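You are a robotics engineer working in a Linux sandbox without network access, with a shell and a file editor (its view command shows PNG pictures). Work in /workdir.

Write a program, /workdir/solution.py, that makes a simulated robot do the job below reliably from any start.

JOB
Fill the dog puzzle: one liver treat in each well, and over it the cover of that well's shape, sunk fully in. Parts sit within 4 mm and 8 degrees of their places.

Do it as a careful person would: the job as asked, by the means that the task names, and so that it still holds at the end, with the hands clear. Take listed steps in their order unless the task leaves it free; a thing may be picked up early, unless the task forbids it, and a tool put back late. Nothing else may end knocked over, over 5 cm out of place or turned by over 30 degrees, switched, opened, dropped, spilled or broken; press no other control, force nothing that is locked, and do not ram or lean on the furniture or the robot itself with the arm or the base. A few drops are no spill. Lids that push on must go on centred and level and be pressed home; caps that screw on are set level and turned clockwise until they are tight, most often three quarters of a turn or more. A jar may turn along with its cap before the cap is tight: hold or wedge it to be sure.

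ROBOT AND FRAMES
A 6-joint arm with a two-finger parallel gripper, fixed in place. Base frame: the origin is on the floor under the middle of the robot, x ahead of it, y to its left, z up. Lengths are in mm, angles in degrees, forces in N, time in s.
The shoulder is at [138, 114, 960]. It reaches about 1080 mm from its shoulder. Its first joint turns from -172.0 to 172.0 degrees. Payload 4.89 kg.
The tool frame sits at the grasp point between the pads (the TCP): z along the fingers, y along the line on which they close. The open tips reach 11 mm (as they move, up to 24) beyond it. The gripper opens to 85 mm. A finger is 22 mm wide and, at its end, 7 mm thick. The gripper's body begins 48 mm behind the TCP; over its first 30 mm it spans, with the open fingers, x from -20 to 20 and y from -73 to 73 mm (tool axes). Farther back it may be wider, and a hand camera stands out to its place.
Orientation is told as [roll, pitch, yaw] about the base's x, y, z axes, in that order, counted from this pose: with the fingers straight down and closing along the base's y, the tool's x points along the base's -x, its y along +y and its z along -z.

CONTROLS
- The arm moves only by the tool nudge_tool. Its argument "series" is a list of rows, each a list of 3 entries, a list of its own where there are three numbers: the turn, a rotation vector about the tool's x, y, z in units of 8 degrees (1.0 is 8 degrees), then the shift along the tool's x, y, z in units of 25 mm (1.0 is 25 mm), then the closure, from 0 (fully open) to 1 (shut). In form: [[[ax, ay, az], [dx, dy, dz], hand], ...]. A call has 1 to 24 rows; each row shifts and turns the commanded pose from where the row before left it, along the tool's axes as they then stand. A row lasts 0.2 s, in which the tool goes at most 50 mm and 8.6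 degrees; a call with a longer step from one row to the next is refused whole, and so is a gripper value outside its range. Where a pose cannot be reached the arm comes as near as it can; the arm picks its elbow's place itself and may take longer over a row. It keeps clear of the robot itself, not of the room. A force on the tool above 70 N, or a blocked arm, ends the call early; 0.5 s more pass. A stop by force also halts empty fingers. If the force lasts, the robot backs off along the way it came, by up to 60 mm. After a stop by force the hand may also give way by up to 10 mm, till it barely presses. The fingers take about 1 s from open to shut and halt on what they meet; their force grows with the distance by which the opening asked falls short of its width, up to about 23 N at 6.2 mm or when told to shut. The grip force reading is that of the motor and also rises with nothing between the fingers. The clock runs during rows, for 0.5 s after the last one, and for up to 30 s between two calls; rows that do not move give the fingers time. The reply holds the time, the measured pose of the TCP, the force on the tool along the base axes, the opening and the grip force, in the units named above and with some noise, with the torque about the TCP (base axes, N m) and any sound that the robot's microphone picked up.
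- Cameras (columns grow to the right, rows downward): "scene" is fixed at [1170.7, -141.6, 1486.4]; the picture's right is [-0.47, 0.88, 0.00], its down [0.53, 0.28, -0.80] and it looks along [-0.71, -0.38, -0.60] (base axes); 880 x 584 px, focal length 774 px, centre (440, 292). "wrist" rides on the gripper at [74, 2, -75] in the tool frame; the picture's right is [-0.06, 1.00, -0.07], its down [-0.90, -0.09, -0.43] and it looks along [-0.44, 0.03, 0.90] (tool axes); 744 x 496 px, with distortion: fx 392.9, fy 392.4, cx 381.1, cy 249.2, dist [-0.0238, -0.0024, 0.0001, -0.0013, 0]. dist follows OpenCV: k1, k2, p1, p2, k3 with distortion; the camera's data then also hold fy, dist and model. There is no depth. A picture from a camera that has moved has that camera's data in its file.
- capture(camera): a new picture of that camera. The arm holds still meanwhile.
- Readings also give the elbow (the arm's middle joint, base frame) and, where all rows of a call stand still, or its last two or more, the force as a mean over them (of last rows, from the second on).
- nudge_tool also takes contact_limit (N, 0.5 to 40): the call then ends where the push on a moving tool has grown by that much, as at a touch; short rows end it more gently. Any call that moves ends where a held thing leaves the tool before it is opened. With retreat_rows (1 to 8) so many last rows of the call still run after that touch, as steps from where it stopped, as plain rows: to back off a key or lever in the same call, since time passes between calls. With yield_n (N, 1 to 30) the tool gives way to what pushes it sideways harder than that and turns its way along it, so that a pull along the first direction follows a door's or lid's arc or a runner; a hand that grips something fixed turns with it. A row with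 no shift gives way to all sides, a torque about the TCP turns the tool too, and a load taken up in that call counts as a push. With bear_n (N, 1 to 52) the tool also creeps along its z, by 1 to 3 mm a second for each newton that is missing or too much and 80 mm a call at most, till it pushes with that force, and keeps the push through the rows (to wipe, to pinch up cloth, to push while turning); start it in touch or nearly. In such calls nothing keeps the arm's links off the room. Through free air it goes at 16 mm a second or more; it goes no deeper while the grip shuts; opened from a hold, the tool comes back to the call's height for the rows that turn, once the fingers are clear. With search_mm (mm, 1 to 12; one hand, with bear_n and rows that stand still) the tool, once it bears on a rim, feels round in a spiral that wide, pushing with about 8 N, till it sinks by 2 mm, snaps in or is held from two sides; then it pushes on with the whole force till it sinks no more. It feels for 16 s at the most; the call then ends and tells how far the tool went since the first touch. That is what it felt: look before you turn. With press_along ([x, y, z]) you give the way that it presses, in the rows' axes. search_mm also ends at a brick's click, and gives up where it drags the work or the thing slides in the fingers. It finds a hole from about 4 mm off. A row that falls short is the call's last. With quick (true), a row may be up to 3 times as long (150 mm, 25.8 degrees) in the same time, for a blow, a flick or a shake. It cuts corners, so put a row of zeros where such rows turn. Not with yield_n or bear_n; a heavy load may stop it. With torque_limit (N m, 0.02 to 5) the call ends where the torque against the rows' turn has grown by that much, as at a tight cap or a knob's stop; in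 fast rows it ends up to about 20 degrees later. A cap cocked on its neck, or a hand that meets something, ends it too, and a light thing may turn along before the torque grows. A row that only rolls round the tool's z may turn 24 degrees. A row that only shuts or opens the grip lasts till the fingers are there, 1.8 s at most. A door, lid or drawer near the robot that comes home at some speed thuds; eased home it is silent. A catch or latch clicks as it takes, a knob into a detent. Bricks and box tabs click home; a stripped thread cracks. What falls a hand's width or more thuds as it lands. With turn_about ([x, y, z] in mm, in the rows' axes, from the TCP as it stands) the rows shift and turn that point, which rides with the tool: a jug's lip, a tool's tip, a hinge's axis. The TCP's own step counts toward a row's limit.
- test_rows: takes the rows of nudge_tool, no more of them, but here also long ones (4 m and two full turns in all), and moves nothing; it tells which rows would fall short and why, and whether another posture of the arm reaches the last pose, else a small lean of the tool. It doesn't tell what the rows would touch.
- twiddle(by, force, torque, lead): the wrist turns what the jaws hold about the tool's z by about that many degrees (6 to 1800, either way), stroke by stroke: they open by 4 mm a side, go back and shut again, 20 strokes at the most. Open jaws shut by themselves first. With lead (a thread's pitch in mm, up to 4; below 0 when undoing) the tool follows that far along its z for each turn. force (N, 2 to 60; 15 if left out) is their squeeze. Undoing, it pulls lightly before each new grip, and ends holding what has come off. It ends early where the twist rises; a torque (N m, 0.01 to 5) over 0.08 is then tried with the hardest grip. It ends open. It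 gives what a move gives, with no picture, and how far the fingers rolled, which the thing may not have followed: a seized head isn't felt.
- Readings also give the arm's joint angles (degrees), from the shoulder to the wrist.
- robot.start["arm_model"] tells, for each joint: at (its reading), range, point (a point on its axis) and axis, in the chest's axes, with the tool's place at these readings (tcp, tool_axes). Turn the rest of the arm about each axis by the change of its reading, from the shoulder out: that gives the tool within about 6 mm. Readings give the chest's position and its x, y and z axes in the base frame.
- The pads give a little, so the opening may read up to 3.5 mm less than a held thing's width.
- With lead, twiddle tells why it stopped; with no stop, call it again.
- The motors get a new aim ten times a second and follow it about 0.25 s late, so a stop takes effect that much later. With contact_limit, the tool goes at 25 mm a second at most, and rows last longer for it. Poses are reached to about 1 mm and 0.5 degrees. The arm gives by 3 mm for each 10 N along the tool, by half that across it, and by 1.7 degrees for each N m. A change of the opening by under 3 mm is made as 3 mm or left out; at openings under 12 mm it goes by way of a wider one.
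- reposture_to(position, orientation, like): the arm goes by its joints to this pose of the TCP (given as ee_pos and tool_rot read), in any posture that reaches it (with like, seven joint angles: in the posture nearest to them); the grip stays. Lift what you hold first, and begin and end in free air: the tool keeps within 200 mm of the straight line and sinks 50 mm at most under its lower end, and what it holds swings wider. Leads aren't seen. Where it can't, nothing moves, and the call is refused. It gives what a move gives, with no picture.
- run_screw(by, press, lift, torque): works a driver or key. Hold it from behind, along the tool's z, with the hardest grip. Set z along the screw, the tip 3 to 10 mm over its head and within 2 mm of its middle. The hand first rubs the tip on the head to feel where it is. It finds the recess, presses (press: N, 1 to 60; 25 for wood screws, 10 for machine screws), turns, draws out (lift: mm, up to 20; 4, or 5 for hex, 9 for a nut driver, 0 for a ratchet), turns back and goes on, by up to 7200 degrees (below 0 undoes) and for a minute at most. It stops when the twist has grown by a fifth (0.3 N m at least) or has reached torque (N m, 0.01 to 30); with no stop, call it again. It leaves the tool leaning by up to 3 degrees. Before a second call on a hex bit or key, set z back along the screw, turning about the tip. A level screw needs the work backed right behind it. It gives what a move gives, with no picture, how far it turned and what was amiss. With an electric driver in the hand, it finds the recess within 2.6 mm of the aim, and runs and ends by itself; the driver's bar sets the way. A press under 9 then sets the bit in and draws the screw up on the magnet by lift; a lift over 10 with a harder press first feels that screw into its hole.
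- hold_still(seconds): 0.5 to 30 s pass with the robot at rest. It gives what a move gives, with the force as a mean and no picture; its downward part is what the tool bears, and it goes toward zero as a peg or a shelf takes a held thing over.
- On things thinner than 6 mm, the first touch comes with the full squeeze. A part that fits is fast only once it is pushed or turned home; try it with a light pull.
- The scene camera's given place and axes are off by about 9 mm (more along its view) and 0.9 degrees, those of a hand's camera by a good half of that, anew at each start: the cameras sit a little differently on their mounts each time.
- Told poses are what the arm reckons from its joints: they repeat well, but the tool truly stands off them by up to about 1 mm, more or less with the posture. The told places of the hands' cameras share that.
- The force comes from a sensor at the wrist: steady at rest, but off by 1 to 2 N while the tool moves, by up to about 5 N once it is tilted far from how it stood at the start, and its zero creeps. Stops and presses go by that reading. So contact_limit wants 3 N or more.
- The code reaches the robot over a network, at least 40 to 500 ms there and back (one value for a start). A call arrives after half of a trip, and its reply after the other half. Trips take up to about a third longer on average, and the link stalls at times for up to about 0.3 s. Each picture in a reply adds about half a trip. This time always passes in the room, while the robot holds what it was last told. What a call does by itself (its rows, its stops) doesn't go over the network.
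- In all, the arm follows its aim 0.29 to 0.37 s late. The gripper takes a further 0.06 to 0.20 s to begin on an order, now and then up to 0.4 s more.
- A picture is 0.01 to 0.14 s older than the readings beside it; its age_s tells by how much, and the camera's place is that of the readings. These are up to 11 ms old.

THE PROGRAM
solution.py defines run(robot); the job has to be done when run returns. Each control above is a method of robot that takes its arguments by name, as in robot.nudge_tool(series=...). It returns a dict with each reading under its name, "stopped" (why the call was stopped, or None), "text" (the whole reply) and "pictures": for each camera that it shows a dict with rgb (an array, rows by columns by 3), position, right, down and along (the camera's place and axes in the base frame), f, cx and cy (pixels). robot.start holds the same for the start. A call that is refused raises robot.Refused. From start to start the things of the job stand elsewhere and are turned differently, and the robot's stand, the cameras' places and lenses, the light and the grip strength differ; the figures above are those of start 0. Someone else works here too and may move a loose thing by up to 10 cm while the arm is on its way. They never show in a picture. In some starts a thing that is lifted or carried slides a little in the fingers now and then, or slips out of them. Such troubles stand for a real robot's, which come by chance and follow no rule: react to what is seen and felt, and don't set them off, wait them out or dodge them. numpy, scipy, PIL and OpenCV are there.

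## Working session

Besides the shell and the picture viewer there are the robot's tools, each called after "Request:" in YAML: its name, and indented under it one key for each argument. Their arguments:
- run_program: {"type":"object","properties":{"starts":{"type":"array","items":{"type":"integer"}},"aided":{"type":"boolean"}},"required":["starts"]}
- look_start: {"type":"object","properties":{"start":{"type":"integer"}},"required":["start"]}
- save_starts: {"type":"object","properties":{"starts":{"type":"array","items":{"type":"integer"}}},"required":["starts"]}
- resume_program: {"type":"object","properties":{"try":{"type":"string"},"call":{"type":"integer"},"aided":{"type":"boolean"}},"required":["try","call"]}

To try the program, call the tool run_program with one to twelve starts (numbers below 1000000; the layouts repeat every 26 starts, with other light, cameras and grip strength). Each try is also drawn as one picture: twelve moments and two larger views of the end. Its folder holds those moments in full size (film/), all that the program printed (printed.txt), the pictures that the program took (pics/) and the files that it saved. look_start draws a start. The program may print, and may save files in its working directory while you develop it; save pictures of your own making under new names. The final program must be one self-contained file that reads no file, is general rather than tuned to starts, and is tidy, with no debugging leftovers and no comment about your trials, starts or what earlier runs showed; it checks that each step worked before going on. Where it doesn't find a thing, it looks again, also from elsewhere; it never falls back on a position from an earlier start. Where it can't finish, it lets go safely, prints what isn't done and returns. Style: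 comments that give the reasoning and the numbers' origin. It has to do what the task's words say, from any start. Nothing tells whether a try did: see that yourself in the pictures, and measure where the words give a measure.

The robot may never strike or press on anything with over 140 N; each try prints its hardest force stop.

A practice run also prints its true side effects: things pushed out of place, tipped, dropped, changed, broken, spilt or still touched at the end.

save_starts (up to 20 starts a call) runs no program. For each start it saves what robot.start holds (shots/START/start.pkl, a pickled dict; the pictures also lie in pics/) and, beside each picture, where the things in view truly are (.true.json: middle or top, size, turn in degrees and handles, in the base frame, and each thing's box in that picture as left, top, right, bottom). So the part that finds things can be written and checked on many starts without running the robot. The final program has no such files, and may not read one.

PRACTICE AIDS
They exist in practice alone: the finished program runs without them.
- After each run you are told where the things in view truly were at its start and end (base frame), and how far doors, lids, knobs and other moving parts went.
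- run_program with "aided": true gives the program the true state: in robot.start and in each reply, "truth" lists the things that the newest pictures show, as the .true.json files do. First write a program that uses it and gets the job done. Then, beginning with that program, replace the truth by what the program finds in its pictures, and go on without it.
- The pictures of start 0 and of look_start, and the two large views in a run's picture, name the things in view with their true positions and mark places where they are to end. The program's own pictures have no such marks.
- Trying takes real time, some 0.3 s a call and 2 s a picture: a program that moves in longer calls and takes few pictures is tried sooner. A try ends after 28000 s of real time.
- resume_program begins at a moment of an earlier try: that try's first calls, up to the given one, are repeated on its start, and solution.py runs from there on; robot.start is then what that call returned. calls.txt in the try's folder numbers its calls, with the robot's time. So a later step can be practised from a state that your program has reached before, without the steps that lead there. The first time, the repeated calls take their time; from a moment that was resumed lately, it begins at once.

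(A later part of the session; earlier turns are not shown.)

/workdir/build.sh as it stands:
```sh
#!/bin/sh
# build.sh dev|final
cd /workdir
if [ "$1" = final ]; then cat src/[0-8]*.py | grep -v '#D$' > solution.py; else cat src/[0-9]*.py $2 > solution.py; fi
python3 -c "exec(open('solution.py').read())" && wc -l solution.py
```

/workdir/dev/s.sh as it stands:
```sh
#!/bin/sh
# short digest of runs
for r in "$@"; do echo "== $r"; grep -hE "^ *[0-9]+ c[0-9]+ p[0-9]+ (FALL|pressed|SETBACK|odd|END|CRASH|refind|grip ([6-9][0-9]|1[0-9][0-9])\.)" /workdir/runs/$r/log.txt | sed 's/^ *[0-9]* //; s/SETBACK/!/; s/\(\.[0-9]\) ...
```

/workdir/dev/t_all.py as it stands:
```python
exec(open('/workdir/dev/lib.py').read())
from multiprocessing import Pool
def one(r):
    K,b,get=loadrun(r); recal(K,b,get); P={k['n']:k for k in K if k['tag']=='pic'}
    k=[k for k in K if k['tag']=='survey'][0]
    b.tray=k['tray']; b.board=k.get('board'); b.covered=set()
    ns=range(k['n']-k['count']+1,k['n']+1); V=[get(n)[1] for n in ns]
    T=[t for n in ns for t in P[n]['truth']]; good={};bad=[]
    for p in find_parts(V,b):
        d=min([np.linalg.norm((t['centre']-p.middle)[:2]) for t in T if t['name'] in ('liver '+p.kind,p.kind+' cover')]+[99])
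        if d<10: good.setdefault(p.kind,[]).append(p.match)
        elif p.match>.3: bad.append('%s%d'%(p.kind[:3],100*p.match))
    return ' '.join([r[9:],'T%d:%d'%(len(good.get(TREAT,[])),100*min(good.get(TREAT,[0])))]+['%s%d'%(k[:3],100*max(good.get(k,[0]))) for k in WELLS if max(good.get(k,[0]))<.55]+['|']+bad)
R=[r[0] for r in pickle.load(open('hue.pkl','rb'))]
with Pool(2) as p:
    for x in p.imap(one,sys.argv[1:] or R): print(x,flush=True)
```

View /workdir/runs/044_start13/film.png

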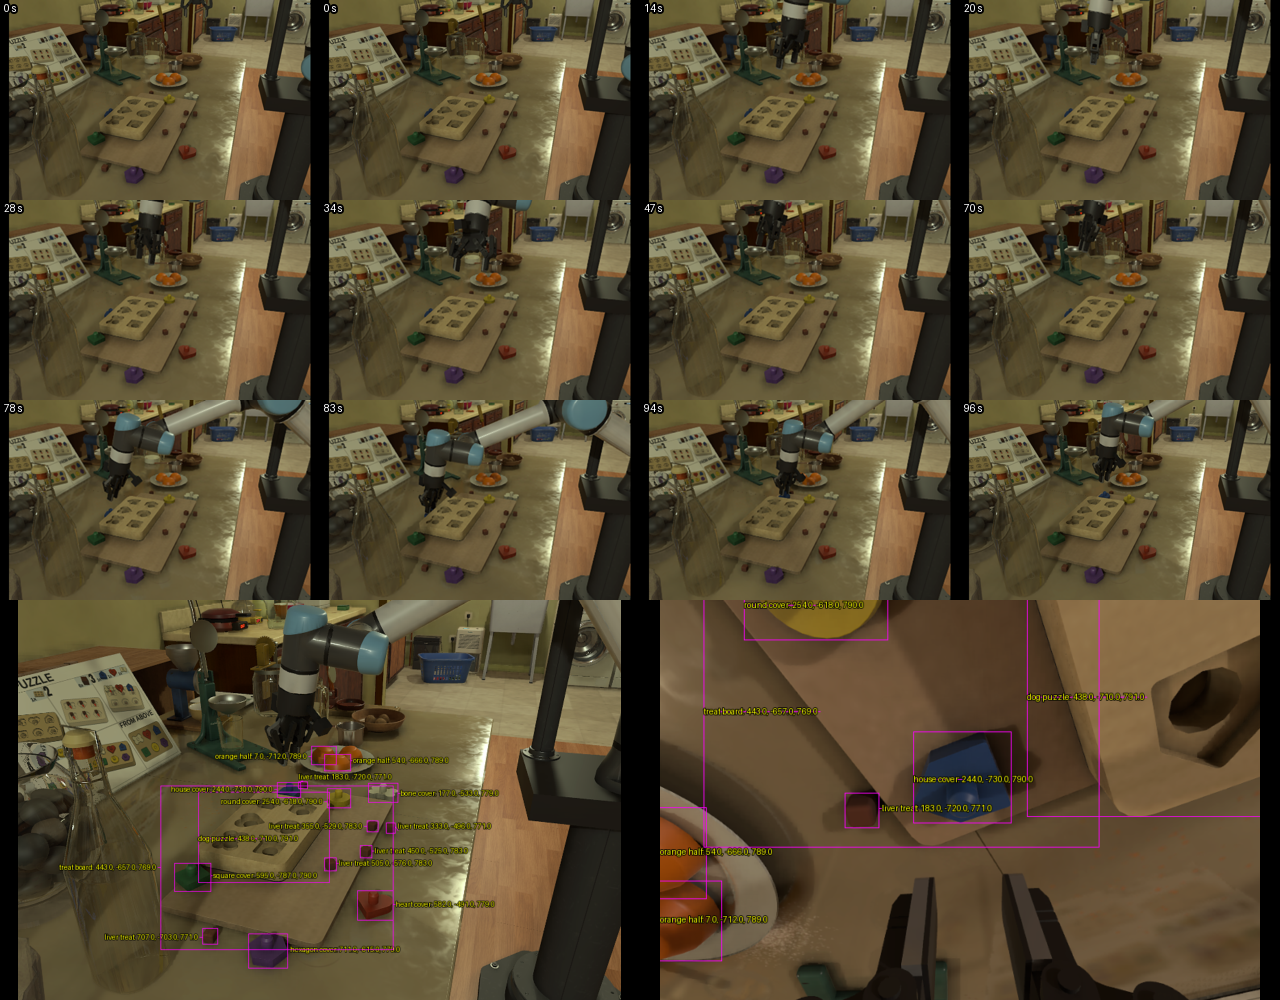

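```bash
cd /workdir/dev && timeout 560 python3 t_all.py 2>&1 | cut -c1-120
```

```text
1 T6:67 |
3 T6:75 |
5 T6:66 |
6 T6:53 | tre31 tre30
2 T6:78 | tre32
4 T6:73 |
7 T6:80 |
8 T6:63 |
9 T6:59 | tre37 tre36 tre34 tre34
26 T6:79 |
27 T6:60 | tre31
31 T6:61 | tre37 tre32
36 T6:52 |
37 T6:54 |
38 T6:67 |
28 T6:72 |
30 T6:63 |
33 T6:73 | tre32 tre32
34 T6:67 |
35 T6:71 |
55 T6:65 |
56 T6:77 |
57 T6:64 hou52 |
58 T6:61 |
61 T6:63 |
62 T6:72 | tre31
53 T6:56 | tre32
63 T6:38 | tre31
105 T6:66 | tre33
107 T6:64 |
132 T6:84 |
193 T6:62 | tre45 tre33
52 T6:66 squ53 | tre31 tre30
54 T6:73 |
59 T6:77 |
60 T6:42 |
64 T6:41 |
108 T6:72 |
109 T6:64 |
110 T6:66 |
113 T6:62 |
111 T6:74 |
115 T6:55 |
```

```bash
cd /workdir && ./build.sh dev && rm -rf dev/src_044 && cp -r src dev/src_044
```

```text
1934 solution.py
```

Request:
run_program:
  starts: [13,39,40,41,42,43]
  aided: true

```text
start 13: the program ran to its end; ended at 658 s after 331 calls; force stops 0; side effects: none; picture: runs/045_start13/film.png
truly, at the start (base frame, mm): dog puzzle middle [438.0, -710.0, 791.0], turned 175.0 degrees; liver treat middle [707.0, -703.0, 771.0], turned -91.0 degrees; liver treat middle [505.0, -576.0, 783.0], turned -141.0 degrees; liver treat middle [355.0, -529.0, 783.0], turned 161.0 degrees; liver treat middle [183.0, -720.0, 771.0], turned -119.0 degrees; liver treat middle [450.0, -525.0, 783.0], turned -21.0 degrees; liver treat middle [333.0, -496.0, 771.0], turned 7.0 degrees; bone cover middle [177.0, -533.0, 779.0], turned 80.0 degrees; heart cover middle [582.0, -491.0, 779.0], turned 81.0 degrees; house cover middle [410.0, -819.0, 779.0], turned 97.0 degrees; square cover middle [595.0, -787.0, 790.0], turned 148.0 degrees; round cover middle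 [254.0, -618.0, 790.0], turned -21.0 degrees; hexagon cover middle [711.0, -615.0, 779.0], turned 93.0 degrees; orange half middle [-9.0, -648.0, 789.0], turned -106.0 degrees; orange half middle [54.0, -666.0, 789.0], turned -106.0 degrees; fruit plate middle [17.0, -675.0, 774.0], turned -106.0 degrees
truly, at the end (base frame, mm): dog puzzle middle [435.0, -713.0, 791.0], turned 176.0 degrees; bone cover middle [508.0, -756.0, 815.0], turned 176.0 degrees; heart cover middle [433.0, -748.0, 815.0], turned 176.0 degrees; house cover middle [356.0, -749.0, 815.0], turned 177.0 degrees; square cover middle [514.0, -681.0, 815.0], turned 176.0 degrees; round cover middle [437.0, -675.0, 815.0], turned 0.0 degrees; hexagon cover middle [362.0, -669.0, 815.0], turned 55.0 degrees; orange half middle [-9.0, -648.0, 789.0], turned -106.0 degrees; orange half middle [54.0, -666.0, 789.0], turned -106.0 degrees; fruit plate middle [17.0, -675.0, 774.0], turned -106.0 degrees; orange half middle [7.0, -712.0, 789.0], turned -106.0 degrees; cup of rice middle [-152.0, -716.0, 789.0], turned -77.0 degrees; walnut middle [-286.0, -606.0, 787.0], turned 116.0 degrees; nut bowl middle [-309.0, -617.0, 785.0], turned -94.0 degrees; walnut middle [-310.0, -642.0, 787.0], turned -4.0 degrees; walnut middle [-330.0, -603.0, 787.0], turned -124.0 degrees
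truly, parts that move: wire bail turns from 0 (shut) to 115 (open) degrees: 0 at the start, 0 to 0 on the way, 0 at the end
Setback: the fingers missed the treat.
Setback: stopped in row 7: the held thing left the tool.
Done: each well holds a treat and is closed by its cover.

start 39: the program ran to its end; ended at 491 s after 252 calls; force stops 0; side effects: none; picture: runs/045_start39/film.png
truly, at the start (base frame, mm): dog puzzle middle [438.0, -710.0, 791.0], turned 175.0 degrees; liver treat middle [707.0, -703.0, 771.0], turned -91.0 degrees; liver treat middle [505.0, -576.0, 783.0], turned -141.0 degrees; liver treat middle [355.0, -529.0, 783.0], turned 161.0 degrees; liver treat middle [183.0, -720.0, 771.0], turned -119.0 degrees; liver treat middle [450.0, -525.0, 783.0], turned -21.0 degrees; liver treat middle [333.0, -496.0, 771.0], turned 7.0 degrees; bone cover middle [177.0, -533.0, 779.0], turned 80.0 degrees; heart cover middle [582.0, -491.0, 779.0], turned 81.0 degrees; house cover middle [410.0, -819.0, 779.0], turned 97.0 degrees; square cover middle [595.0, -787.0, 790.0], turned 148.0 degrees; round cover middle [254.0, -618.0, 790.0], turned -21.0 degrees; hexagon cover middle [711.0, -615.0, 779.0], turned 93.0 degrees
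truly, at the end (base frame, mm): dog puzzle middle [438.0, -710.0, 791.0], turned 175.0 degrees; bone cover middle [510.0, -755.0, 815.0], turned 175.0 degrees; heart cover middle [435.0, -746.0, 815.0], turned 176.0 degrees; house cover middle [358.0, -745.0, 815.0], turned 175.0 degrees; square cover middle [517.0, -680.0, 815.0], turned 175.0 degrees; round cover middle [441.0, -673.0, 815.0], turned -11.0 degrees; hexagon cover middle [365.0, -666.0, 815.0], turned 55.0 degrees
truly, parts that move: wire bail turns from 0 (shut) to 115 (open) degrees: 0 at the start, 0 to 0 on the way, 0 at the end
Done: each well holds a treat and is closed by its cover.

start 40: the program ran to its end; ended at 618 s after 282 calls; force stops 0; side effects: none; picture: runs/045_start40/film.png
truly, at the start (base frame, mm): dog puzzle middle [575.0, -547.0, 799.0], turned -156.0 degrees; liver treat middle [782.0, -562.0, 790.0], turned -58.0 degrees; liver treat middle [573.0, -365.0, 778.0], turned -4.0 degrees; liver treat middle [564.0, -426.0, 790.0], turned -113.0 degrees; liver treat middle [512.0, -441.0, 790.0], turned -101.0 degrees; liver treat middle [360.0, -487.0, 790.0], turned 48.0 degrees; liver treat middle [516.0, -402.0, 790.0], turned -165.0 degrees; bone cover middle [313.0, -382.0, 786.0], turned 5.0 degrees; heart cover middle [657.0, -335.0, 786.0], turned 97.0 degrees; house cover middle [578.0, -690.0, 786.0], turned -173.0 degrees; square cover middle [754.0, -643.0, 794.0], turned 177.0 degrees; round cover middle [310.0, -540.0, 797.0], turned 22.0 degrees; hexagon cover middle [768.0, -383.0, 797.0], turned -1.0 degrees; treat board middle [550.0, -529.0, 775.0], turned -171.0 degrees
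truly, at the end (base frame, mm): dog puzzle middle [575.0, -547.0, 799.0], turned -156.0 degrees; bone cover middle [664.0, -550.0, 824.0], turned 25.0 degrees; heart cover middle [590.0, -581.0, 824.0], turned -156.0 degrees; house cover middle [519.0, -619.0, 824.0], turned -155.0 degrees; square cover middle [632.0, -477.0, 824.0], turned -156.0 degrees; round cover middle [558.0, -510.0, 824.0], turned 39.0 degrees; hexagon cover middle [485.0, -544.0, 824.0], turned -36.0 degrees; treat board middle [550.0, -529.0, 775.0], turned -171.0 degrees
truly, parts that move: wire bail turns from 0 (shut) to 115 (open) degrees: 0 at the start, 0 to 0 on the way, 0 at the end
Setback: the house is not where it seemed to be.
Setback: the well can't be reached with this grip.
Done: each well holds a treat and is closed by its cover.

start 41: the program ran to its end; ended at 552 s after 256 calls; force stops 0; side effects: none; picture: runs/045_start41/film.png
truly, at the start (base frame, mm): dog puzzle middle [576.0, -614.0, 785.0], turned -177.0 degrees; liver treat middle [841.0, -532.0, 777.0], turned -68.0 degrees; liver treat middle [651.0, -489.0, 777.0], turned -124.0 degrees; liver treat middle [545.0, -472.0, 777.0], turned 59.0 degrees; liver treat middle [324.0, -554.0, 764.0], turned 114.0 degrees; liver treat middle [621.0, -434.0, 764.0], turned -89.0 degrees; liver treat middle [397.0, -645.0, 777.0], turned 44.0 degrees; bone cover middle [393.0, -472.0, 783.0], turned -176.0 degrees; heart cover middle [801.0, -566.0, 783.0], turned -152.0 degrees; house cover middle [388.0, -748.0, 771.0], turned -73.0 degrees; round cover middle [399.0, -574.0, 783.0], turned -138.0 degrees; hexagon cover middle [724.0, -455.0, 783.0], turned 72.0 degrees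; orange half middle [188.0, -557.0, 784.0], turned -30.0 degrees; orange half middle [223.0, -617.0, 784.0], turned -30.0 degrees; fruit plate middle [188.0, -597.0, 767.0], turned -30.0 degrees; orange half middle [154.0, -616.0, 784.0], turned -30.0 degrees
truly, at the end (base frame, mm): dog puzzle middle [576.0, -613.0, 785.0], turned -177.0 degrees; bone cover middle [649.0, -643.0, 807.0], turned -177.0 degrees; heart cover middle [578.0, -646.0, 807.0], turned -177.0 degrees; house cover middle [506.0, -655.0, 807.0], turned -179.0 degrees; square cover middle [645.0, -574.0, 807.0], turned -87.0 degrees; round cover middle [574.0, -577.0, 807.0], turned -125.0 degrees; hexagon cover middle [503.0, -581.0, 807.0], turned 63.0 degrees; orange half middle [188.0, -557.0, 784.0], turned -30.0 degrees; orange half middle [223.0, -617.0, 784.0], turned -30.0 degrees; fruit plate middle [188.0, -597.0, 767.0], turned -30.0 degrees; orange half middle [154.0, -616.0, 784.0], turned -30.0 degrees; cup of rice middle [-26.0, -661.0, 783.0], turned -99.0 degrees
truly, parts that move: wire bail turns from 0 (shut) to 115 (open) degrees: 0 at the start, 0 to 0 on the way, 0 at the end
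Done: each well holds a treat and is closed by its cover.

start 42: the program ran to its end; ended at 530 s after 251 calls; force stops 0; side effects: none; picture: runs/045_start42/film.png
truly, at the start (base frame, mm): dog puzzle middle [372.0, -640.0, 792.0], turned 175.0 degrees; liver treat middle [439.0, -467.0, 770.0], turned -46.0 degrees; liver treat middle [237.0, -482.0, 770.0], turned 142.0 degrees; liver treat middle [356.0, -498.0, 783.0], turned 159.0 degrees; liver treat middle [198.0, -596.0, 783.0], turned -7.0 degrees; liver treat middle [320.0, -522.0, 783.0], turned 1.0 degrees; liver treat middle [252.0, -520.0, 783.0], turned 134.0 degrees; bone cover middle [152.0, -461.0, 778.0], turned -6.0 degrees; heart cover middle [625.0, -534.0, 778.0], turned 115.0 degrees; house cover middle [114.0, -748.0, 790.0], turned 123.0 degrees; square cover middle [588.0, -724.0, 790.0], turned 140.0 degrees; round cover middle [90.0, -661.0, 785.0], turned -111.0 degrees; hexagon cover middle [588.0, -620.0, 790.0], turned 60.0 degrees; orange half middle [-23.0, -685.0, 789.0], turned -87.0 degrees; orange half middle [-92.0, -688.0, 789.0], turned -88.0 degrees; fruit plate middle [-57.0, -707.0, 773.0], turned -87.0 degrees
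truly, at the end (base frame, mm): dog puzzle middle [371.0, -640.0, 792.0], turned 175.0 degrees; bone cover middle [444.0, -686.0, 816.0], turned -5.0 degrees; heart cover middle [368.0, -676.0, 816.0], turned 176.0 degrees; house cover middle [290.0, -674.0, 816.0], turned 175.0 degrees; square cover middle [451.0, -610.0, 816.0], turned 174.0 degrees; round cover middle [374.0, -602.0, 816.0], turned -76.0 degrees; hexagon cover middle [298.0, -596.0, 816.0], turned 54.0 degrees; orange half middle [-23.0, -685.0, 789.0], turned -87.0 degrees; orange half middle [-92.0, -688.0, 789.0], turned -88.0 degrees; fruit plate middle [-57.0, -707.0, 773.0], turned -87.0 degrees; orange half middle [-55.0, -746.0, 789.0], turned -87.0 degrees; cup of rice middle [-226.0, -724.0, 788.0], turned -87.0 degrees
truly, parts that move: wire bail turns from 0 (shut) to 115 (open) degrees: 0 at the start, 0 to 0 on the way, 0 at the end
Done: each well holds a treat and is closed by its cover.

start 43: the program ran to its end; ended at 599 s after 270 calls; force stops 0; side effects: none; picture: runs/045_start43/film.png
truly, at the start (base frame, mm): dog puzzle middle [649.0, 317.0, 797.0], turned -104.0 degrees; liver treat middle [474.0, 432.0, 777.0], turned 159.0 degrees; liver treat middle [503.0, 334.0, 777.0], turned 66.0 degrees; liver treat middle [731.0, 529.0, 789.0], turned -133.0 degrees; liver treat middle [507.0, 233.0, 777.0], turned -155.0 degrees; liver treat middle [536.0, 388.0, 789.0], turned 71.0 degrees; liver treat middle [587.0, 178.0, 789.0], turned -160.0 degrees; bone cover middle [467.0, 142.0, 784.0], turned 158.0 degrees; heart cover middle [560.0, 552.0, 796.0], turned -174.0 degrees; house cover middle [817.0, 141.0, 784.0], turned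 125.0 degrees; square cover middle [784.0, 514.0, 792.0], turned -12.0 degrees; round cover middle [645.0, 528.0, 796.0], turned 68.0 degrees; hexagon cover middle [595.0, 105.0, 796.0], turned 128.0 degrees; orange half middle [673.0, -95.0, 795.0], turned -6.0 degrees; orange half middle [681.0, -30.0, 795.0], turned -6.0 degrees; orange half middle [734.0, -69.0, 795.0], turned -6.0 degrees
truly, at the end (base frame, mm): dog puzzle middle [649.0, 317.0, 797.0], turned -104.0 degrees; bone cover middle [705.0, 382.0, 822.0], turned -104.0 degrees; heart cover middle [684.0, 308.0, 822.0], turned -104.0 degrees; house cover middle [671.0, 232.0, 822.0], turned -105.0 degrees; square cover middle [632.0, 401.0, 822.0], turned 77.0 degrees; round cover middle [613.0, 325.0, 822.0], turned 62.0 degrees; hexagon cover middle [593.0, 251.0, 822.0], turned 136.0 degrees; orange half middle [673.0, -95.0, 795.0], turned -6.0 degrees; orange half middle [681.0, -30.0, 795.0], turned -6.0 degrees; orange half middle [734.0, -69.0, 795.0], turned -6.0 degrees; fruit plate middle [696.0, -65.0, 779.0], turned -6.0 degrees; cup of rice middle [749.0, -250.0, 795.0], turned -11.0 degrees; juice glass middle [966.0, -59.0, 822.0], turned -91.0 degrees; walnut middle [623.0, -392.0, 792.0], turned 161.0 degrees
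truly, parts that move: wire bail turns from 0 (shut) to 115 (open) degrees: 0 at the start, 0 to 0 on the way, 0 at the end
Setback: the treat is not where it seemed to be.
Done: each well holds a treat and is closed by its cover.
```

```bash
cd /workdir && dev/s.sh 045_start13 045_start39 045_start40 045_start41 045_start42 045_start43; grep -n "track" runs/045_start13/log.txt | cut -c1-110 | awk '{print}' | head -60
```

```text
== 045_start13
c113 p33 ! the fingers missed the treat 23.90
c205 p61 pressed {} <-0.2 0.3 2.0 y-0.0 t0.1> [2.9 0.7 2.30]
c253 p77 ! stopped in row 7: the held thing left the tool 0.00
c296 p92 pressed {} <-0.5 0.1 4.8 y-150.2 t0.1> [1.1 5.3 6.80]
c303 p94 pressed {} <0.0 -0.5 5.6 y-149.7 t0.3> [2.0 2.5 4.30]
c304 p94 pressed {'search_mm': 3} <2.7 1.4 -0.9 y-149.2 t0.3> [0.1 0.9 0.00]
c331 p104 END 728.59 121.12
drops 9.2:dy1,t0 9.6:dy-1,t0 6.6:dy-16,t0 15.0:dy-4,t0 7.8:dy-3,t0 16.1:dy-7,t90
sinks 7.3 -0.8 -0.2 -0.9 5.5 6.7 -0.5
== 045_start39
c252 p82 END 546.06 82.09
drops 7.7:dy-2,t0 10.7:dy-1,t0 7.8:dy-14,t0 7.4:dy0,t0 8.2:dy-18,t0 15.7:dy-2,t90
sinks -0.5 -0.2 -0.2 -0.2 -0.0 0.3
== 045_start40
c157 p51 ! the house is not where it seemed to be 24.80
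c258 p86 ! the well can't be reached with this grip 16.80
c282 p93 END 1375.91 98.62
drops 10.4:dy-0,t0 9.4:dy3,t0 8.7:dy3,t0 9.4:dy2,t0 10.1:dy2,t0 6.6:dy-1,t90
sinks 0.6 -0.7 -0.1 -0.9 -1.2 -0.9
== 045_start41
c160 p53 pressed {} <-0.2 0.9 3.2 y-0.1 t0.5> [0.9 -2.7 6.10]
c192 p63 pressed {} <0.5 0.4 10.0 y179.9 t0.3> [-1.0 0.7 6.80]
c256 p85 END 603.46 58.31
drops 7.4:dy0,t0 10.5:dy-3,t0 10.0:dy-1,t0 7.7:dy-1,t0 10.2:dy2,t0 8.2:dy-16,t90
sinks 5.4 -0.2 10.0 0.5 -0.3 -0.2 0.3
== 045_start42
c218 p73 pressed {} <-0.5 -0.2 6.9 y-135.1 t0.2> [2.2 1.7 5.50]
c251 p85 END 586.22 75.30
drops 8.9:dy11,t0 9.0:dy2,t0 7.5:dy-1,t0 7.5:dy-1,t0 9.1:dy-9,t0 9.3:dy-1,t0
sinks -0.5 2.2 -0.5 -0.1 7.4 0.2 -0.2
== 045_start43
c115 p40 odd 0.22 0.31 <271.4 132.4 793.1 y1.3 t15.2>
c115 p40 ! the treat is not where it seemed to be 24.80
c270 p93 END 640.9 92.76
drops 13.7:dy10,t0 9.2:dy0,t0 11.1:dy10,t0 8.7:dy-4,t0 9.4:dy-1,t90 9.4:dy1,t0
sinks 1.0 0.7 0.5 0.8 -0.0 -1.7
3:  47 c26 p13 track 0.85 <0.1 -0.1 0.7 y0.1 t0.0> [0.61 0.16]
16:  92 c40 p16 track 0.84 <0.1 0.3 0.0 y-0.1 t0.0> [0.01 0.00]
19:  94 c42 p17 track 0.84 <-0.1 0.1 0.4 y0.0 t0.0> [0.34 0.05]
22: 104 c48 p19 track 0.83 <-0.0 -0.1 -0.3 y-0.1 t0.0> [0.04 0.00]
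35: 124 c61 p22 track 0.89 <0.0 -0.3 -0.1 y0.1 t0.0> [0.01 0.00]
38: 126 c63 p23 track 0.89 <-0.0 -0.1 0.2 y0.0 t0.0> [0.21 0.04]
41: 136 c69 p25 track 0.89 <0.0 0.1 -0.2 y-0.0 t0.0> [0.01 0.00]
54: 158 c82 p28 track 0.91 <0.0 0.2 0.3 y-0.0 t0.0> [0.02 0.00]
57: 160 c84 p29 track 0.91 <-0.2 -0.1 0.1 y-0.0 t0.0> [0.19 0.04]
60: 170 c90 p31 track 0.91 <-0.0 -0.1 -0.1 y0.0 t0.0> [0.00 0.00]
84: 230 c127 p39 track 0.85 <0.4 -0.3 -0.2 y0.1 t0.0> [0.42 0.07]
96: 282 c142 p42 track 0.88 <-0.6 0.3 -0.1 y-0.1 t0.0> [0.00 0.00]
99: 285 c144 p43 track 0.88 <-0.0 -0.0 -0.1 y-0.1 t0.0> [0.07 0.05]
102: 294 c150 p45 track 0.92 <0.3 -0.1 -0.1 y0.1 t0.0> [0.00 0.00]
113: 315 c161 p48 track 0.88 <-0.2 0.2 0.5 y0.0 t0.0> [0.01 0.00]
116: 317 c163 p49 track 0.88 <0.1 0.1 0.1 y0.0 t0.0> [0.13 0.02]
119: 326 c170 p51 track 0.88 <0.1 0.1 -0.4 y-0.0 t0.0> [0.01 0.00]
132: 377 c184 p54 track 0.86 <0.4 -0.2 0.3 y-0.0 t0.0> [0.01 0.00]
135: 379 c186 p55 track 0.86 <-0.0 -0.0 0.0 y-0.0 t0.0> [0.07 0.00]
138: 388 c192 p57 track 0.86 <-0.1 -0.0 -0.1 y0.0 t0.0> [0.01 0.01]
148: 408 c201 p60 track 0.88 <-0.5 -0.0 0.0 y-0.0 t0.0> [0.00 0.00]
151: 410 c203 p61 track 0.88 <-0.0 0.1 0.1 y0.0 t0.0> [0.11 0.03]
156: 425 c212 p64 track 0.89 <0.4 -0.1 -0.1 y-0.0 t0.0> [0.07 0.01]
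166: 453 c223 p68 track 0.91 <-0.1 0.1 0.1 y0.0 t0.0> [0.01 0.00]
169: 455 c225 p69 track 0.91 <0.2 0.0 -0.0 y0.0 t0.0> [0.17 0.02]
180: 481 c238 p73 track 0.90 <0.2 0.2 0.1 y-0.1 t0.0> [0.02 0.00]
183: 484 c240 p74 track 0.90 <-0.2 -0.0 -0.2 y-0.0 t0.0> [0.29 0.02]
195: 535 c267 p83 track 0.87 <0.2 -0.5 -0.2 y0.1 t0.0> [0.63 0.09]
204: 560 c277 p86 track 0.87 <-0.2 -0.0 -0.2 y-0.1 t0.0> [0.02 0.00]
207: 562 c279 p87 track 0.87 <-0.1 0.1 0.1 y0.1 t0.0> [0.15 0.05]
218: 585 c292 p91 track 0.87 <-0.0 -0.1 -0.2 y-0.1 t0.0> [0.07 0.01]
221: 587 c294 p92 track 0.86 <-0.0 0.1 0.5 y0.0 t0.0> [0.45 0.04]
226: 596 c299 p93 track 0.86 <-0.1 -0.1 -0.2 y-0.0 t0.0> [0.05 0.00]
229: 599 c301 p94 track 0.86 <0.1 0.2 0.2 y0.0 t0.0> [0.28 0.05]
236: 617 c311 p97 track 0.87 <2.4 3.0 -0.1 y0.6 t0.0> [0.16 0.05]
245: 636 c320 p100 track 0.84 <-0.2 0.1 -0.1 y0.0 t0.0> [0.04 0.00]
248: 639 c322 p101 track 0.83 <-0.0 0.3 0.4 y-0.0 t0.0> [0.45 0.01]
252: 652 c330 p104 track 0.95 <0.2 -0.2 -0.3 y0.0 t0.0> [0.20 0.01]
```

```bash
cd /workdir && grep -B6 -A14 "the house is not" runs/045_start40/log.txt | cut -c1-260; echo; grep -B6 -A4 "the treat is not where" runs/045_start43/log.txt | cut -c1-260
```

```text
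 312 c147 p47 open 0.14 2.80
 318 c152 p49 track 0.88 <0.1 -0.1 0.1 y0.0 t0.0> [0.01 0.01]
 318 c152 p49 pit square 1.83 TRUE [0.20 -1.70 -0.90] dy-1 t90
 318 c152 p49 result TRUE [0.20 -1.70 -0.90] dy-1 t90
 325 c155 p50 part house 0.76 0.76 0.98 <577.4 -686.0 771.5 y-173.7 t0.6> TRUE [0.10 -0.50 -1.60] dy1 t0 1 1
 328 c157 p51 part house 0.46 0.04 0.00 <577.4 -686.0 771.4 y-173.7 t0.6> TRUE [-45.90 -48.50 -1.60] dy1 t0 2 2
 328 c157 p51 SETBACK the house is not where it seemed to be 24.80
 353 c170 p57 track 0.82 <0.1 -0.1 -0.3 y0.0 t0.0> [0.23 0.03]
 353 c170 p57 survey False [<549.7 -528.4 781.7 y-171.0 t0.1> [254.00 132.00]] [rou 0.76 [0.60 0.90 2.60] dy0 t0] [hea 0.74 [0.20 -0.10 -0.90] dy0 t0] [bon 0.70 [0.50 0.80 -1.30] dy0 t0] [squ 0.64 [-0.10 0.20 -0.90] dy0 t22] [hex 0.62 [-0.50 0.30 -1.10] dy-0 t
 372 c173 p58 part house 0.74 0.74 0.98 <531.3 -733.8 772.1 y-172.4 t0.2> TRUE [0.20 -0.50 -2.20] dy-1 t0 1 1
 382 c176 p59 part house 0.73 0.72 0.98 <531.1 -734.6 771.4 y-172.4 t0.4> TRUE [0.30 0.20 -1.50] dy-1 t0 2 2
 382 c176 p59 grip 21.00 17.16 <535.5 -727.8 811.8 y-122.3 t42.4> [-55.79 62.02 59.13 140.92 128.26 -120.35] 65.36
 390 c177 p59 at [-0.82 0.21 -0.02] [0.13 0.09 -0.15]
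 392 c178 p59 shut -0.36 25.10 [1.80 -3.40 -0.10]
 394 c179 p59 deliver house 12.86 <520.1 -608.7 849.2 y-105.5 t42.0>
 397 c181 p60 held 0.60 [0.33 -0.26 0.45] [0.06 -0.31 0.70] TRUE [-0.00 0.80 -1.60] dy0 t33 32.75 16.80
 397 c181 p60 track 0.89 <-0.4 0.3 0.4 y-0.0 t0.0> [0.01 0.00]
 397 c181 p60 pit house 1.81 TRUE [-0.50 0.20 -1.10] dy-0 t0
 400 c183 p61 held 0.73 [-0.05 -0.01 -0.12] [0.03 -0.27 -0.03] TRUE [-0.40 -0.40 -1.20] dy1 t0 0.77 16.80
 400 c183 p61 track 0.89 <0.0 -0.0 0.0 y-0.0 t0.0> [0.01 0.01]
 404 c184 p61 sink <0.2 -0.3 0.6 y0.3 t0.2> [1.70 -4.60 0.20]

 236 c106 p36 open 2.36 0.00
 240 c110 p38 track 0.90 <-0.1 0.1 -0.2 y0.0 t0.0> [0.01 0.00]
 240 c110 p38 pit hexagon 2.28 TRUE [-0.30 0.60 0.20] dy-4 t0
 240 c110 p38 result TRUE [-0.30 0.60 0.20] dy-4 t0
 249 c115 p40 odd 0.22 0.31 <271.4 132.4 793.1 y1.3 t15.2>
 249 c115 p40 part treat 0.22 0.20 0.61 <262.0 134.8 768.4 y-2.1 t0.0> TRUE [245.00 98.20 0.40] dy27 t0 2 2
 249 c115 p40 SETBACK the treat is not where it seemed to be 24.80
 275 c128 p46 track 0.89 <-0.1 -0.1 0.2 y-0.0 t0.0> [0.54 0.01]
 275 c128 p46 survey False [<645.3 317.3 780.6 y-91.2 t0.1> [254.00 122.00]] [rou 0.82 [0.30 -0.20 -1.70] dy0 t0] [bon 0.80 [-0.00 -0.00 -1.90] dy0 t0] [hea 0.77 [-0.80 -0.10 -1.70] dy-0 t0] [squ 0.67 [-0.60 -0.20 -0.20] dy-1 t22] [hou 0.65 [0.50 -0.70 -2.00] 
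 294 c131 p47 part treat 0.77 0.77 0.99 <503.0 334.6 768.9 y64.5 t0.0> TRUE [0.00 -0.60 -0.10] dy1 t90 1 1
 297 c133 p48 part treat 0.76 0.77 0.98 <503.1 334.4 769.3 y66.1 t0.0> TRUE [-0.10 -0.40 -0.60] dy-0 t90 2 2
```

```bash
cd /workdir; grep -h " survey " runs/045_start43/log.txt | cut -c1-900
```

```text
  50 c26 p13 survey False [<645.3 317.3 780.4 y-91.2 t0.0> [254.00 122.00]] [bon 0.82 [-0.10 0.20 -2.00] dy0 t0] [hou 0.76 [0.10 -0.50 -1.50] dy0 t0] [hea 0.73 [-0.50 -0.60 -0.50] dy-0 t0] [rou 0.71 [-0.20 -1.00 0.80] dy0 t0] [squ 0.70 [-0.30 -0.30 -0.60] dy-2 t23] [hex 0.67 [-0.40 -0.30 -0.70] dy0 t0] [tre 0.83 [0.10 -0.60 0.30] dy0 t0] [tre 0.82 [-0.00 0.10 0.20] dy0 t0] [tre 0.70 [-0.40 0.10 0.10] dy1 t0] [tre 0.69 [-0.20 -0.30 0.30] dy2 t90] [tre 0.67 [0.10 -0.10 0.20] dy0 t0] [tre 0.63 [0.30 0.30 0.30] dy1 t0] [tre 0.53 [254.80 110.70 0.30] dy18 t0] [tre 0.43 [192.30 53.60 0.30] dy22 t0] [tre 0.41 [196.40 220.30 0.30] dy31 t0]
 275 c128 p46 survey False [<645.3 317.3 780.6 y-91.2 t0.1> [254.00 122.00]] [rou 0.82 [0.30 -0.20 -1.70] dy0 t0] [bon 0.80 [-0.00 -0.00 -1.90] dy0 t0] [hea 0.77 [-0.80 -0.10 -1.70] dy-0 t0] [squ 0.67 [-0.60 -0.20 -0.20] dy-1 t22] [hou 0.65 [0.50 -0.70 -2.00] dy0 t0] [hex 0.63 [-0.50 -0.60 -0.60] dy0 t0] [tre 0.65 [-0.10 -0.50 -0.10] dy2 t90] [tre 0.60 [0.30 0.20 -0.10] dy0 t0] [tre 0.50 [254.30 109.80 0.10] dy18 t0] [tre 0.47 [-0.70 0.80 -16.80] dy1 t0] [tre 0.31 [13.60 -313.10 17.10] dy-24 t0]
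```

```bash
cd /workdir && cat dev/t_show.py; ls runs/045_start43/pics | sed -n 36,44p; ls dev
```

```text
from lib import *
ims=[]
for a in sys.argv[1:]:
    r,ns=a.split(':'); K,b,get=loadrun(r)
    for n in ns.split(','):
        p,v=get(int(n)); im=cv2.resize(draw(p,v,[]),None,fx=.66,fy=.66,interpolation=cv2.INTER_AREA); cv2.putText(im,r+' '+n,(5,15),0,.5,(0,255,255)); ims.append(im)
sheet(ims,3)
050_wrist.png
052_wrist.json
052_wrist.png
058_wrist.json
058_wrist.png
061_wrist.json
061_wrist.png
064_wrist.json
064_wrist.png
before_tidy.py
ed.py
fit1.pkl
fit10.pkl
fit11.pkl
fit12.pkl
fit2.pkl
fit3.pkl
fit4.pkl
fit5.pkl
fit6.pkl
fit7.pkl
fit8.pkl
fit9.pkl
g.sh
geo0.py
geo1.py
hue.pkl
kin_tmp.py
lib.py
open.pkl
pits.pkl
s.sh
src_042
src_044
src_before_tidy
t_all.py
t_bone.py
t_cal.py
t_check.py
t_col.py
t_dims.py
t_drops.py
t_drops2.py
t_events.py
t_events2.py
t_false.py
t_find.py
t_h.py
t_held2.py
t_held3.py
t_hue.py
t_leads.py
t_look.py
t_map.py
t_moved.py
t_odd.py
t_open.py
t_open2.py
t_parts.py
t_pit.py
t_pit2.py
t_pit3.py
t_plan.py
t_prop.py
t_scene.py
t_show.py
t_sig.py
t_sig2.py
t_sig3.py
t_tables.py
t_tr.py
t_x.py
t_x2.py
t_x3.py
x0.npy
x_drop.py
x_drop2.py
x_drop3.py
x_drop4.py
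x_flip.py
x_grip.py
x_grip2.py
x_house.py
x_moved.py
x_peek.py
x_rub.py
x_stress.py
x_touch.py
x_twist.py
```

```bash
cd /workdir/dev && python3 t_show.py 045_start43:39,40,9 && ls -la ../pics/a.png
```

```text
-rw-r--r-- 1 agent agent 623462 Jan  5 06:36 ../pics/a.png
```

View /workdir/pics/a.png

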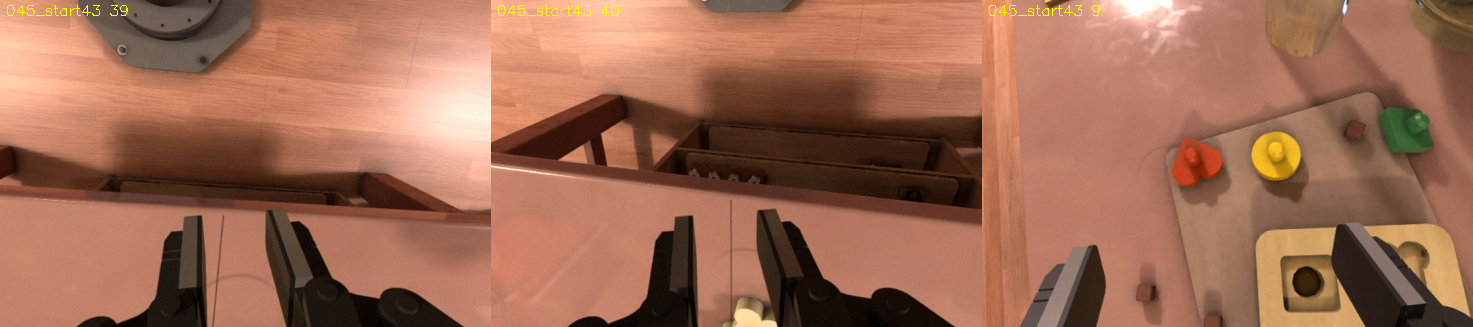

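```bash
cd /workdir && ./build.sh final && grep -nE "note\(|keep\(\"|truth|#D|pickle|open\(" solution.py; awk 'length>100' solution.py | wc -l; python3 -m pyflakes solution.py 2>&1 | head; grep -n "#" solution.py | grep -iE "start|trial|run |earlier|tried" | cut -c1-160; cp solution.py /tmp/final_046.py
```

```text
1864 solution.py
0
python3.13: No module named pyflakes
84:# The turn after which a shape looks the same (for the disc: the step in which turns are tried).
```

Request:
run_program:
  starts: [19,20,21,22]

```text
start 19: the program ran to its end; ended at 541 s after 250 calls; force stops 0; side effects: none; picture: runs/046_start19/film.png
truly, at the start (base frame, mm): dog puzzle middle [440.0, -634.0, 796.0], turned -178.0 degrees; liver treat middle [623.0, -541.0, 787.0], turned -76.0 degrees; liver treat middle [630.0, -707.0, 787.0], turned -32.0 degrees; liver treat middle [178.0, -561.0, 775.0], turned -20.0 degrees; liver treat middle [481.0, -494.0, 787.0], turned -62.0 degrees; liver treat middle [245.0, -632.0, 787.0], turned 177.0 degrees; liver treat middle [172.0, -617.0, 775.0], turned -141.0 degrees; bone cover middle [264.0, -426.0, 782.0], turned 91.0 degrees; heart cover middle [712.0, -493.0, 790.0], turned -90.0 degrees; house cover middle [427.0, -761.0, 782.0], turned -35.0 degrees; square cover middle [721.0, -687.0, 788.0], turned 9.0 degrees; round cover middle [402.0, -444.0, 789.0], turned -77.0 degrees; hexagon cover middle [627.0, -446.0, 790.0], turned -18.0 degrees; orange half middle [72.0, -659.0, 792.0], turned -108.0 degrees; orange half middle [11.0, -638.0, 792.0], turned -109.0 degrees; fruit plate middle [35.0, -666.0, 777.0], turned -109.0 degrees
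truly, at the end (base frame, mm): dog puzzle middle [440.0, -634.0, 796.0], turned -178.0 degrees; bone cover middle [520.0, -670.0, 821.0], turned -178.0 degrees; heart cover middle [441.0, -671.0, 821.0], turned -179.0 degrees; house cover middle [362.0, -679.0, 821.0], turned -178.0 degrees; square cover middle [517.0, -592.0, 821.0], turned 4.0 degrees; round cover middle [438.0, -594.0, 821.0], turned -89.0 degrees; hexagon cover middle [359.0, -598.0, 821.0], turned -58.0 degrees; orange half middle [72.0, -659.0, 792.0], turned -108.0 degrees; orange half middle [11.0, -638.0, 792.0], turned -109.0 degrees; fruit plate middle [35.0, -666.0, 777.0], turned -109.0 degrees; orange half middle [23.0, -702.0, 792.0], turned -109.0 degrees; cup of rice middle [-129.0, -680.0, 793.0], turned -88.0 degrees; cream jug middle [-230.0, -776.0, 839.0], turned 143.0 degrees
truly, parts that move: wire bail turns from 0 (shut) to 115 (open) degrees: 0 at the start, 0 to 0 on the way, 0 at the end
Done: each well holds a treat and is closed by its cover.

start 20: the program ran to its end; ended at 487 s after 243 calls; force stops 0; side effects: none; picture: runs/046_start20/film.png
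truly, at the start (base frame, mm): dog puzzle middle [632.0, 329.0, 796.0], turned -68.0 degrees; liver treat middle [405.0, 508.0, 776.0], turned -58.0 degrees; liver treat middle [467.0, 262.0, 776.0], turned 11.0 degrees; liver treat middle [644.0, 628.0, 776.0], turned 70.0 degrees; liver treat middle [472.0, 227.0, 776.0], turned -9.0 degrees; liver treat middle [506.0, 225.0, 787.0], turned 20.0 degrees; liver treat middle [616.0, 82.0, 776.0], turned 111.0 degrees; bone cover middle [463.0, 102.0, 783.0], turned -163.0 degrees; heart cover middle [557.0, 580.0, 794.0], turned 28.0 degrees; house cover middle [748.0, 488.0, 783.0], turned -119.0 degrees; square cover middle [668.0, 135.0, 794.0], turned -88.0 degrees; round cover middle [656.0, 576.0, 794.0], turned -20.0 degrees; hexagon cover middle [418.0, 435.0, 783.0], turned 175.0 degrees; orange half middle [676.0, 1.0, 795.0], turned 18.0 degrees; fruit plate middle [705.0, -25.0, 779.0], turned 18.0 degrees; orange half middle [697.0, -65.0, 795.0], turned 18.0 degrees
truly, at the end (base frame, mm): dog puzzle middle [632.0, 329.0, 796.0], turned -68.0 degrees; bone cover middle [639.0, 412.0, 819.0], turned -68.0 degrees; heart cover middle [665.0, 343.0, 819.0], turned -68.0 degrees; house cover middle [698.0, 275.0, 819.0], turned -68.0 degrees; square cover middle [570.0, 384.0, 819.0], turned -68.0 degrees; round cover middle [598.0, 316.0, 819.0], turned -44.0 degrees; hexagon cover middle [627.0, 246.0, 819.0], turned 172.0 degrees; orange half middle [676.0, 1.0, 795.0], turned 18.0 degrees; fruit plate middle [705.0, -25.0, 779.0], turned 18.0 degrees; orange half middle [697.0, -65.0, 795.0], turned 18.0 degrees; orange half middle [744.0, -13.0, 795.0], turned 18.0 degrees; treat board middle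 [602.0, 351.0, 774.0], turned -80.0 degrees
truly, parts that move: wire bail turns from 0 (shut) to 115 (open) degrees: 0 at the start, 0 to 0 on the way, 0 at the end
Done: each well holds a treat and is closed by its cover.

start 21: the program ran to its end; ended at 605 s after 266 calls; force stops 0; side effects: none; picture: runs/046_start21/film.png
truly, at the start (base frame, mm): dog puzzle middle [742.0, -409.0, 798.0], turned 179.0 degrees; liver treat middle [782.0, -198.0, 777.0], turned -130.0 degrees; liver treat middle [654.0, -269.0, 777.0], turned 123.0 degrees; liver treat middle [508.0, -479.0, 790.0], turned 152.0 degrees; liver treat middle [693.0, -279.0, 790.0], turned -53.0 degrees; liver treat middle [536.0, -494.0, 790.0], turned -89.0 degrees; liver treat middle [602.0, -314.0, 790.0], turned -140.0 degrees; bone cover middle [482.0, -318.0, 793.0], turned -3.0 degrees; heart cover middle [988.0, -319.0, 797.0], turned -147.0 degrees; house cover middle [652.0, -590.0, 785.0], turned -74.0 degrees; square cover middle [995.0, -426.0, 797.0], turned 78.0 degrees; round cover middle [569.0, -442.0, 797.0], turned 116.0 degrees; hexagon cover middle [941.0, -233.0, 797.0], turned 68.0 degrees
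truly, at the end (base frame, mm): dog puzzle middle [742.0, -410.0, 798.0], turned 179.0 degrees; bone cover middle [819.0, -450.0, 823.0], turned 0.0 degrees; heart cover middle [742.0, -447.0, 823.0], turned 177.0 degrees; house cover middle [664.0, -450.0, 823.0], turned 179.0 degrees; square cover middle [821.0, -373.0, 823.0], turned 88.0 degrees; round cover middle [743.0, -372.0, 823.0], turned 127.0 degrees; hexagon cover middle [666.0, -371.0, 823.0], turned 59.0 degrees
truly, parts that move: wire bail turns from 0 (shut) to 115 (open) degrees: 0 at the start, 0 to 0 on the way, 0 at the end
Done: each well holds a treat and is closed by its cover.

start 22: the program ran to its end; ended at 619 s after 264 calls; force stops 0; side effects: none; picture: runs/046_start22/film.png
truly, at the start (base frame, mm): dog puzzle middle [548.0, -630.0, 795.0], turned -173.0 degrees; liver treat middle [744.0, -629.0, 787.0], turned -143.0 degrees; liver treat middle [598.0, -468.0, 787.0], turned -32.0 degrees; liver treat middle [559.0, -512.0, 787.0], turned -46.0 degrees; liver treat middle [473.0, -470.0, 787.0], turned 180.0 degrees; liver treat middle [327.0, -551.0, 787.0], turned 9.0 degrees; liver treat middle [418.0, -439.0, 775.0], turned 72.0 degrees; bone cover middle [348.0, -474.0, 794.0], turned 11.0 degrees; heart cover middle [680.0, -381.0, 782.0], turned 83.0 degrees; house cover middle [770.0, -486.0, 794.0], turned -11.0 degrees; square cover middle [817.0, -698.0, 788.0], turned 111.0 degrees; round cover middle [353.0, -670.0, 794.0], turned 64.0 degrees; hexagon cover middle [359.0, -606.0, 794.0], turned 175.0 degrees; orange half middle [196.0, -646.0, 794.0], turned -43.0 degrees; orange half middle [176.0, -580.0, 794.0], turned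 -43.0 degrees; orange half middle [129.0, -630.0, 794.0], turned -43.0 degrees
truly, at the end (base frame, mm): dog puzzle middle [548.0, -630.0, 795.0], turned -173.0 degrees; bone cover middle [626.0, -657.0, 818.0], turned 7.0 degrees; heart cover middle [552.0, -665.0, 818.0], turned -173.0 degrees; house cover middle [480.0, -679.0, 818.0], turned -173.0 degrees; square cover middle [618.0, -584.0, 818.0], turned 98.0 degrees; round cover middle [543.0, -594.0, 818.0], turned 86.0 degrees; hexagon cover middle [470.0, -603.0, 818.0], turned -173.0 degrees; orange half middle [196.0, -646.0, 794.0], turned -43.0 degrees; orange half middle [176.0, -580.0, 794.0], turned -43.0 degrees; orange half middle [129.0, -630.0, 794.0], turned -43.0 degrees; fruit plate middle [167.0, -618.0, 778.0], turned -43.0 degrees; cup of rice middle [-21.0, -633.0, 793.0], turned -115.0 degrees; juice glass middle [205.0, -935.0, 821.0], turned 178.0 degrees; cream jug middle [-68.0, -874.0, 840.0], turned 115.0 degrees; citrus press middle [205.0, -935.0, 876.0], turned 178.0 degrees; walnut middle [-165.0, -678.0, 789.0], turned 108.0 degrees
truly, parts that move: wire bail turns from 0 (shut) to 115 (open) degrees: 0 at the start, 0 to 0 on the way, 0 at the end
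Setback: stopped in row 8: the held thing left the tool.
Done: each well holds a treat and is closed by its cover.
```

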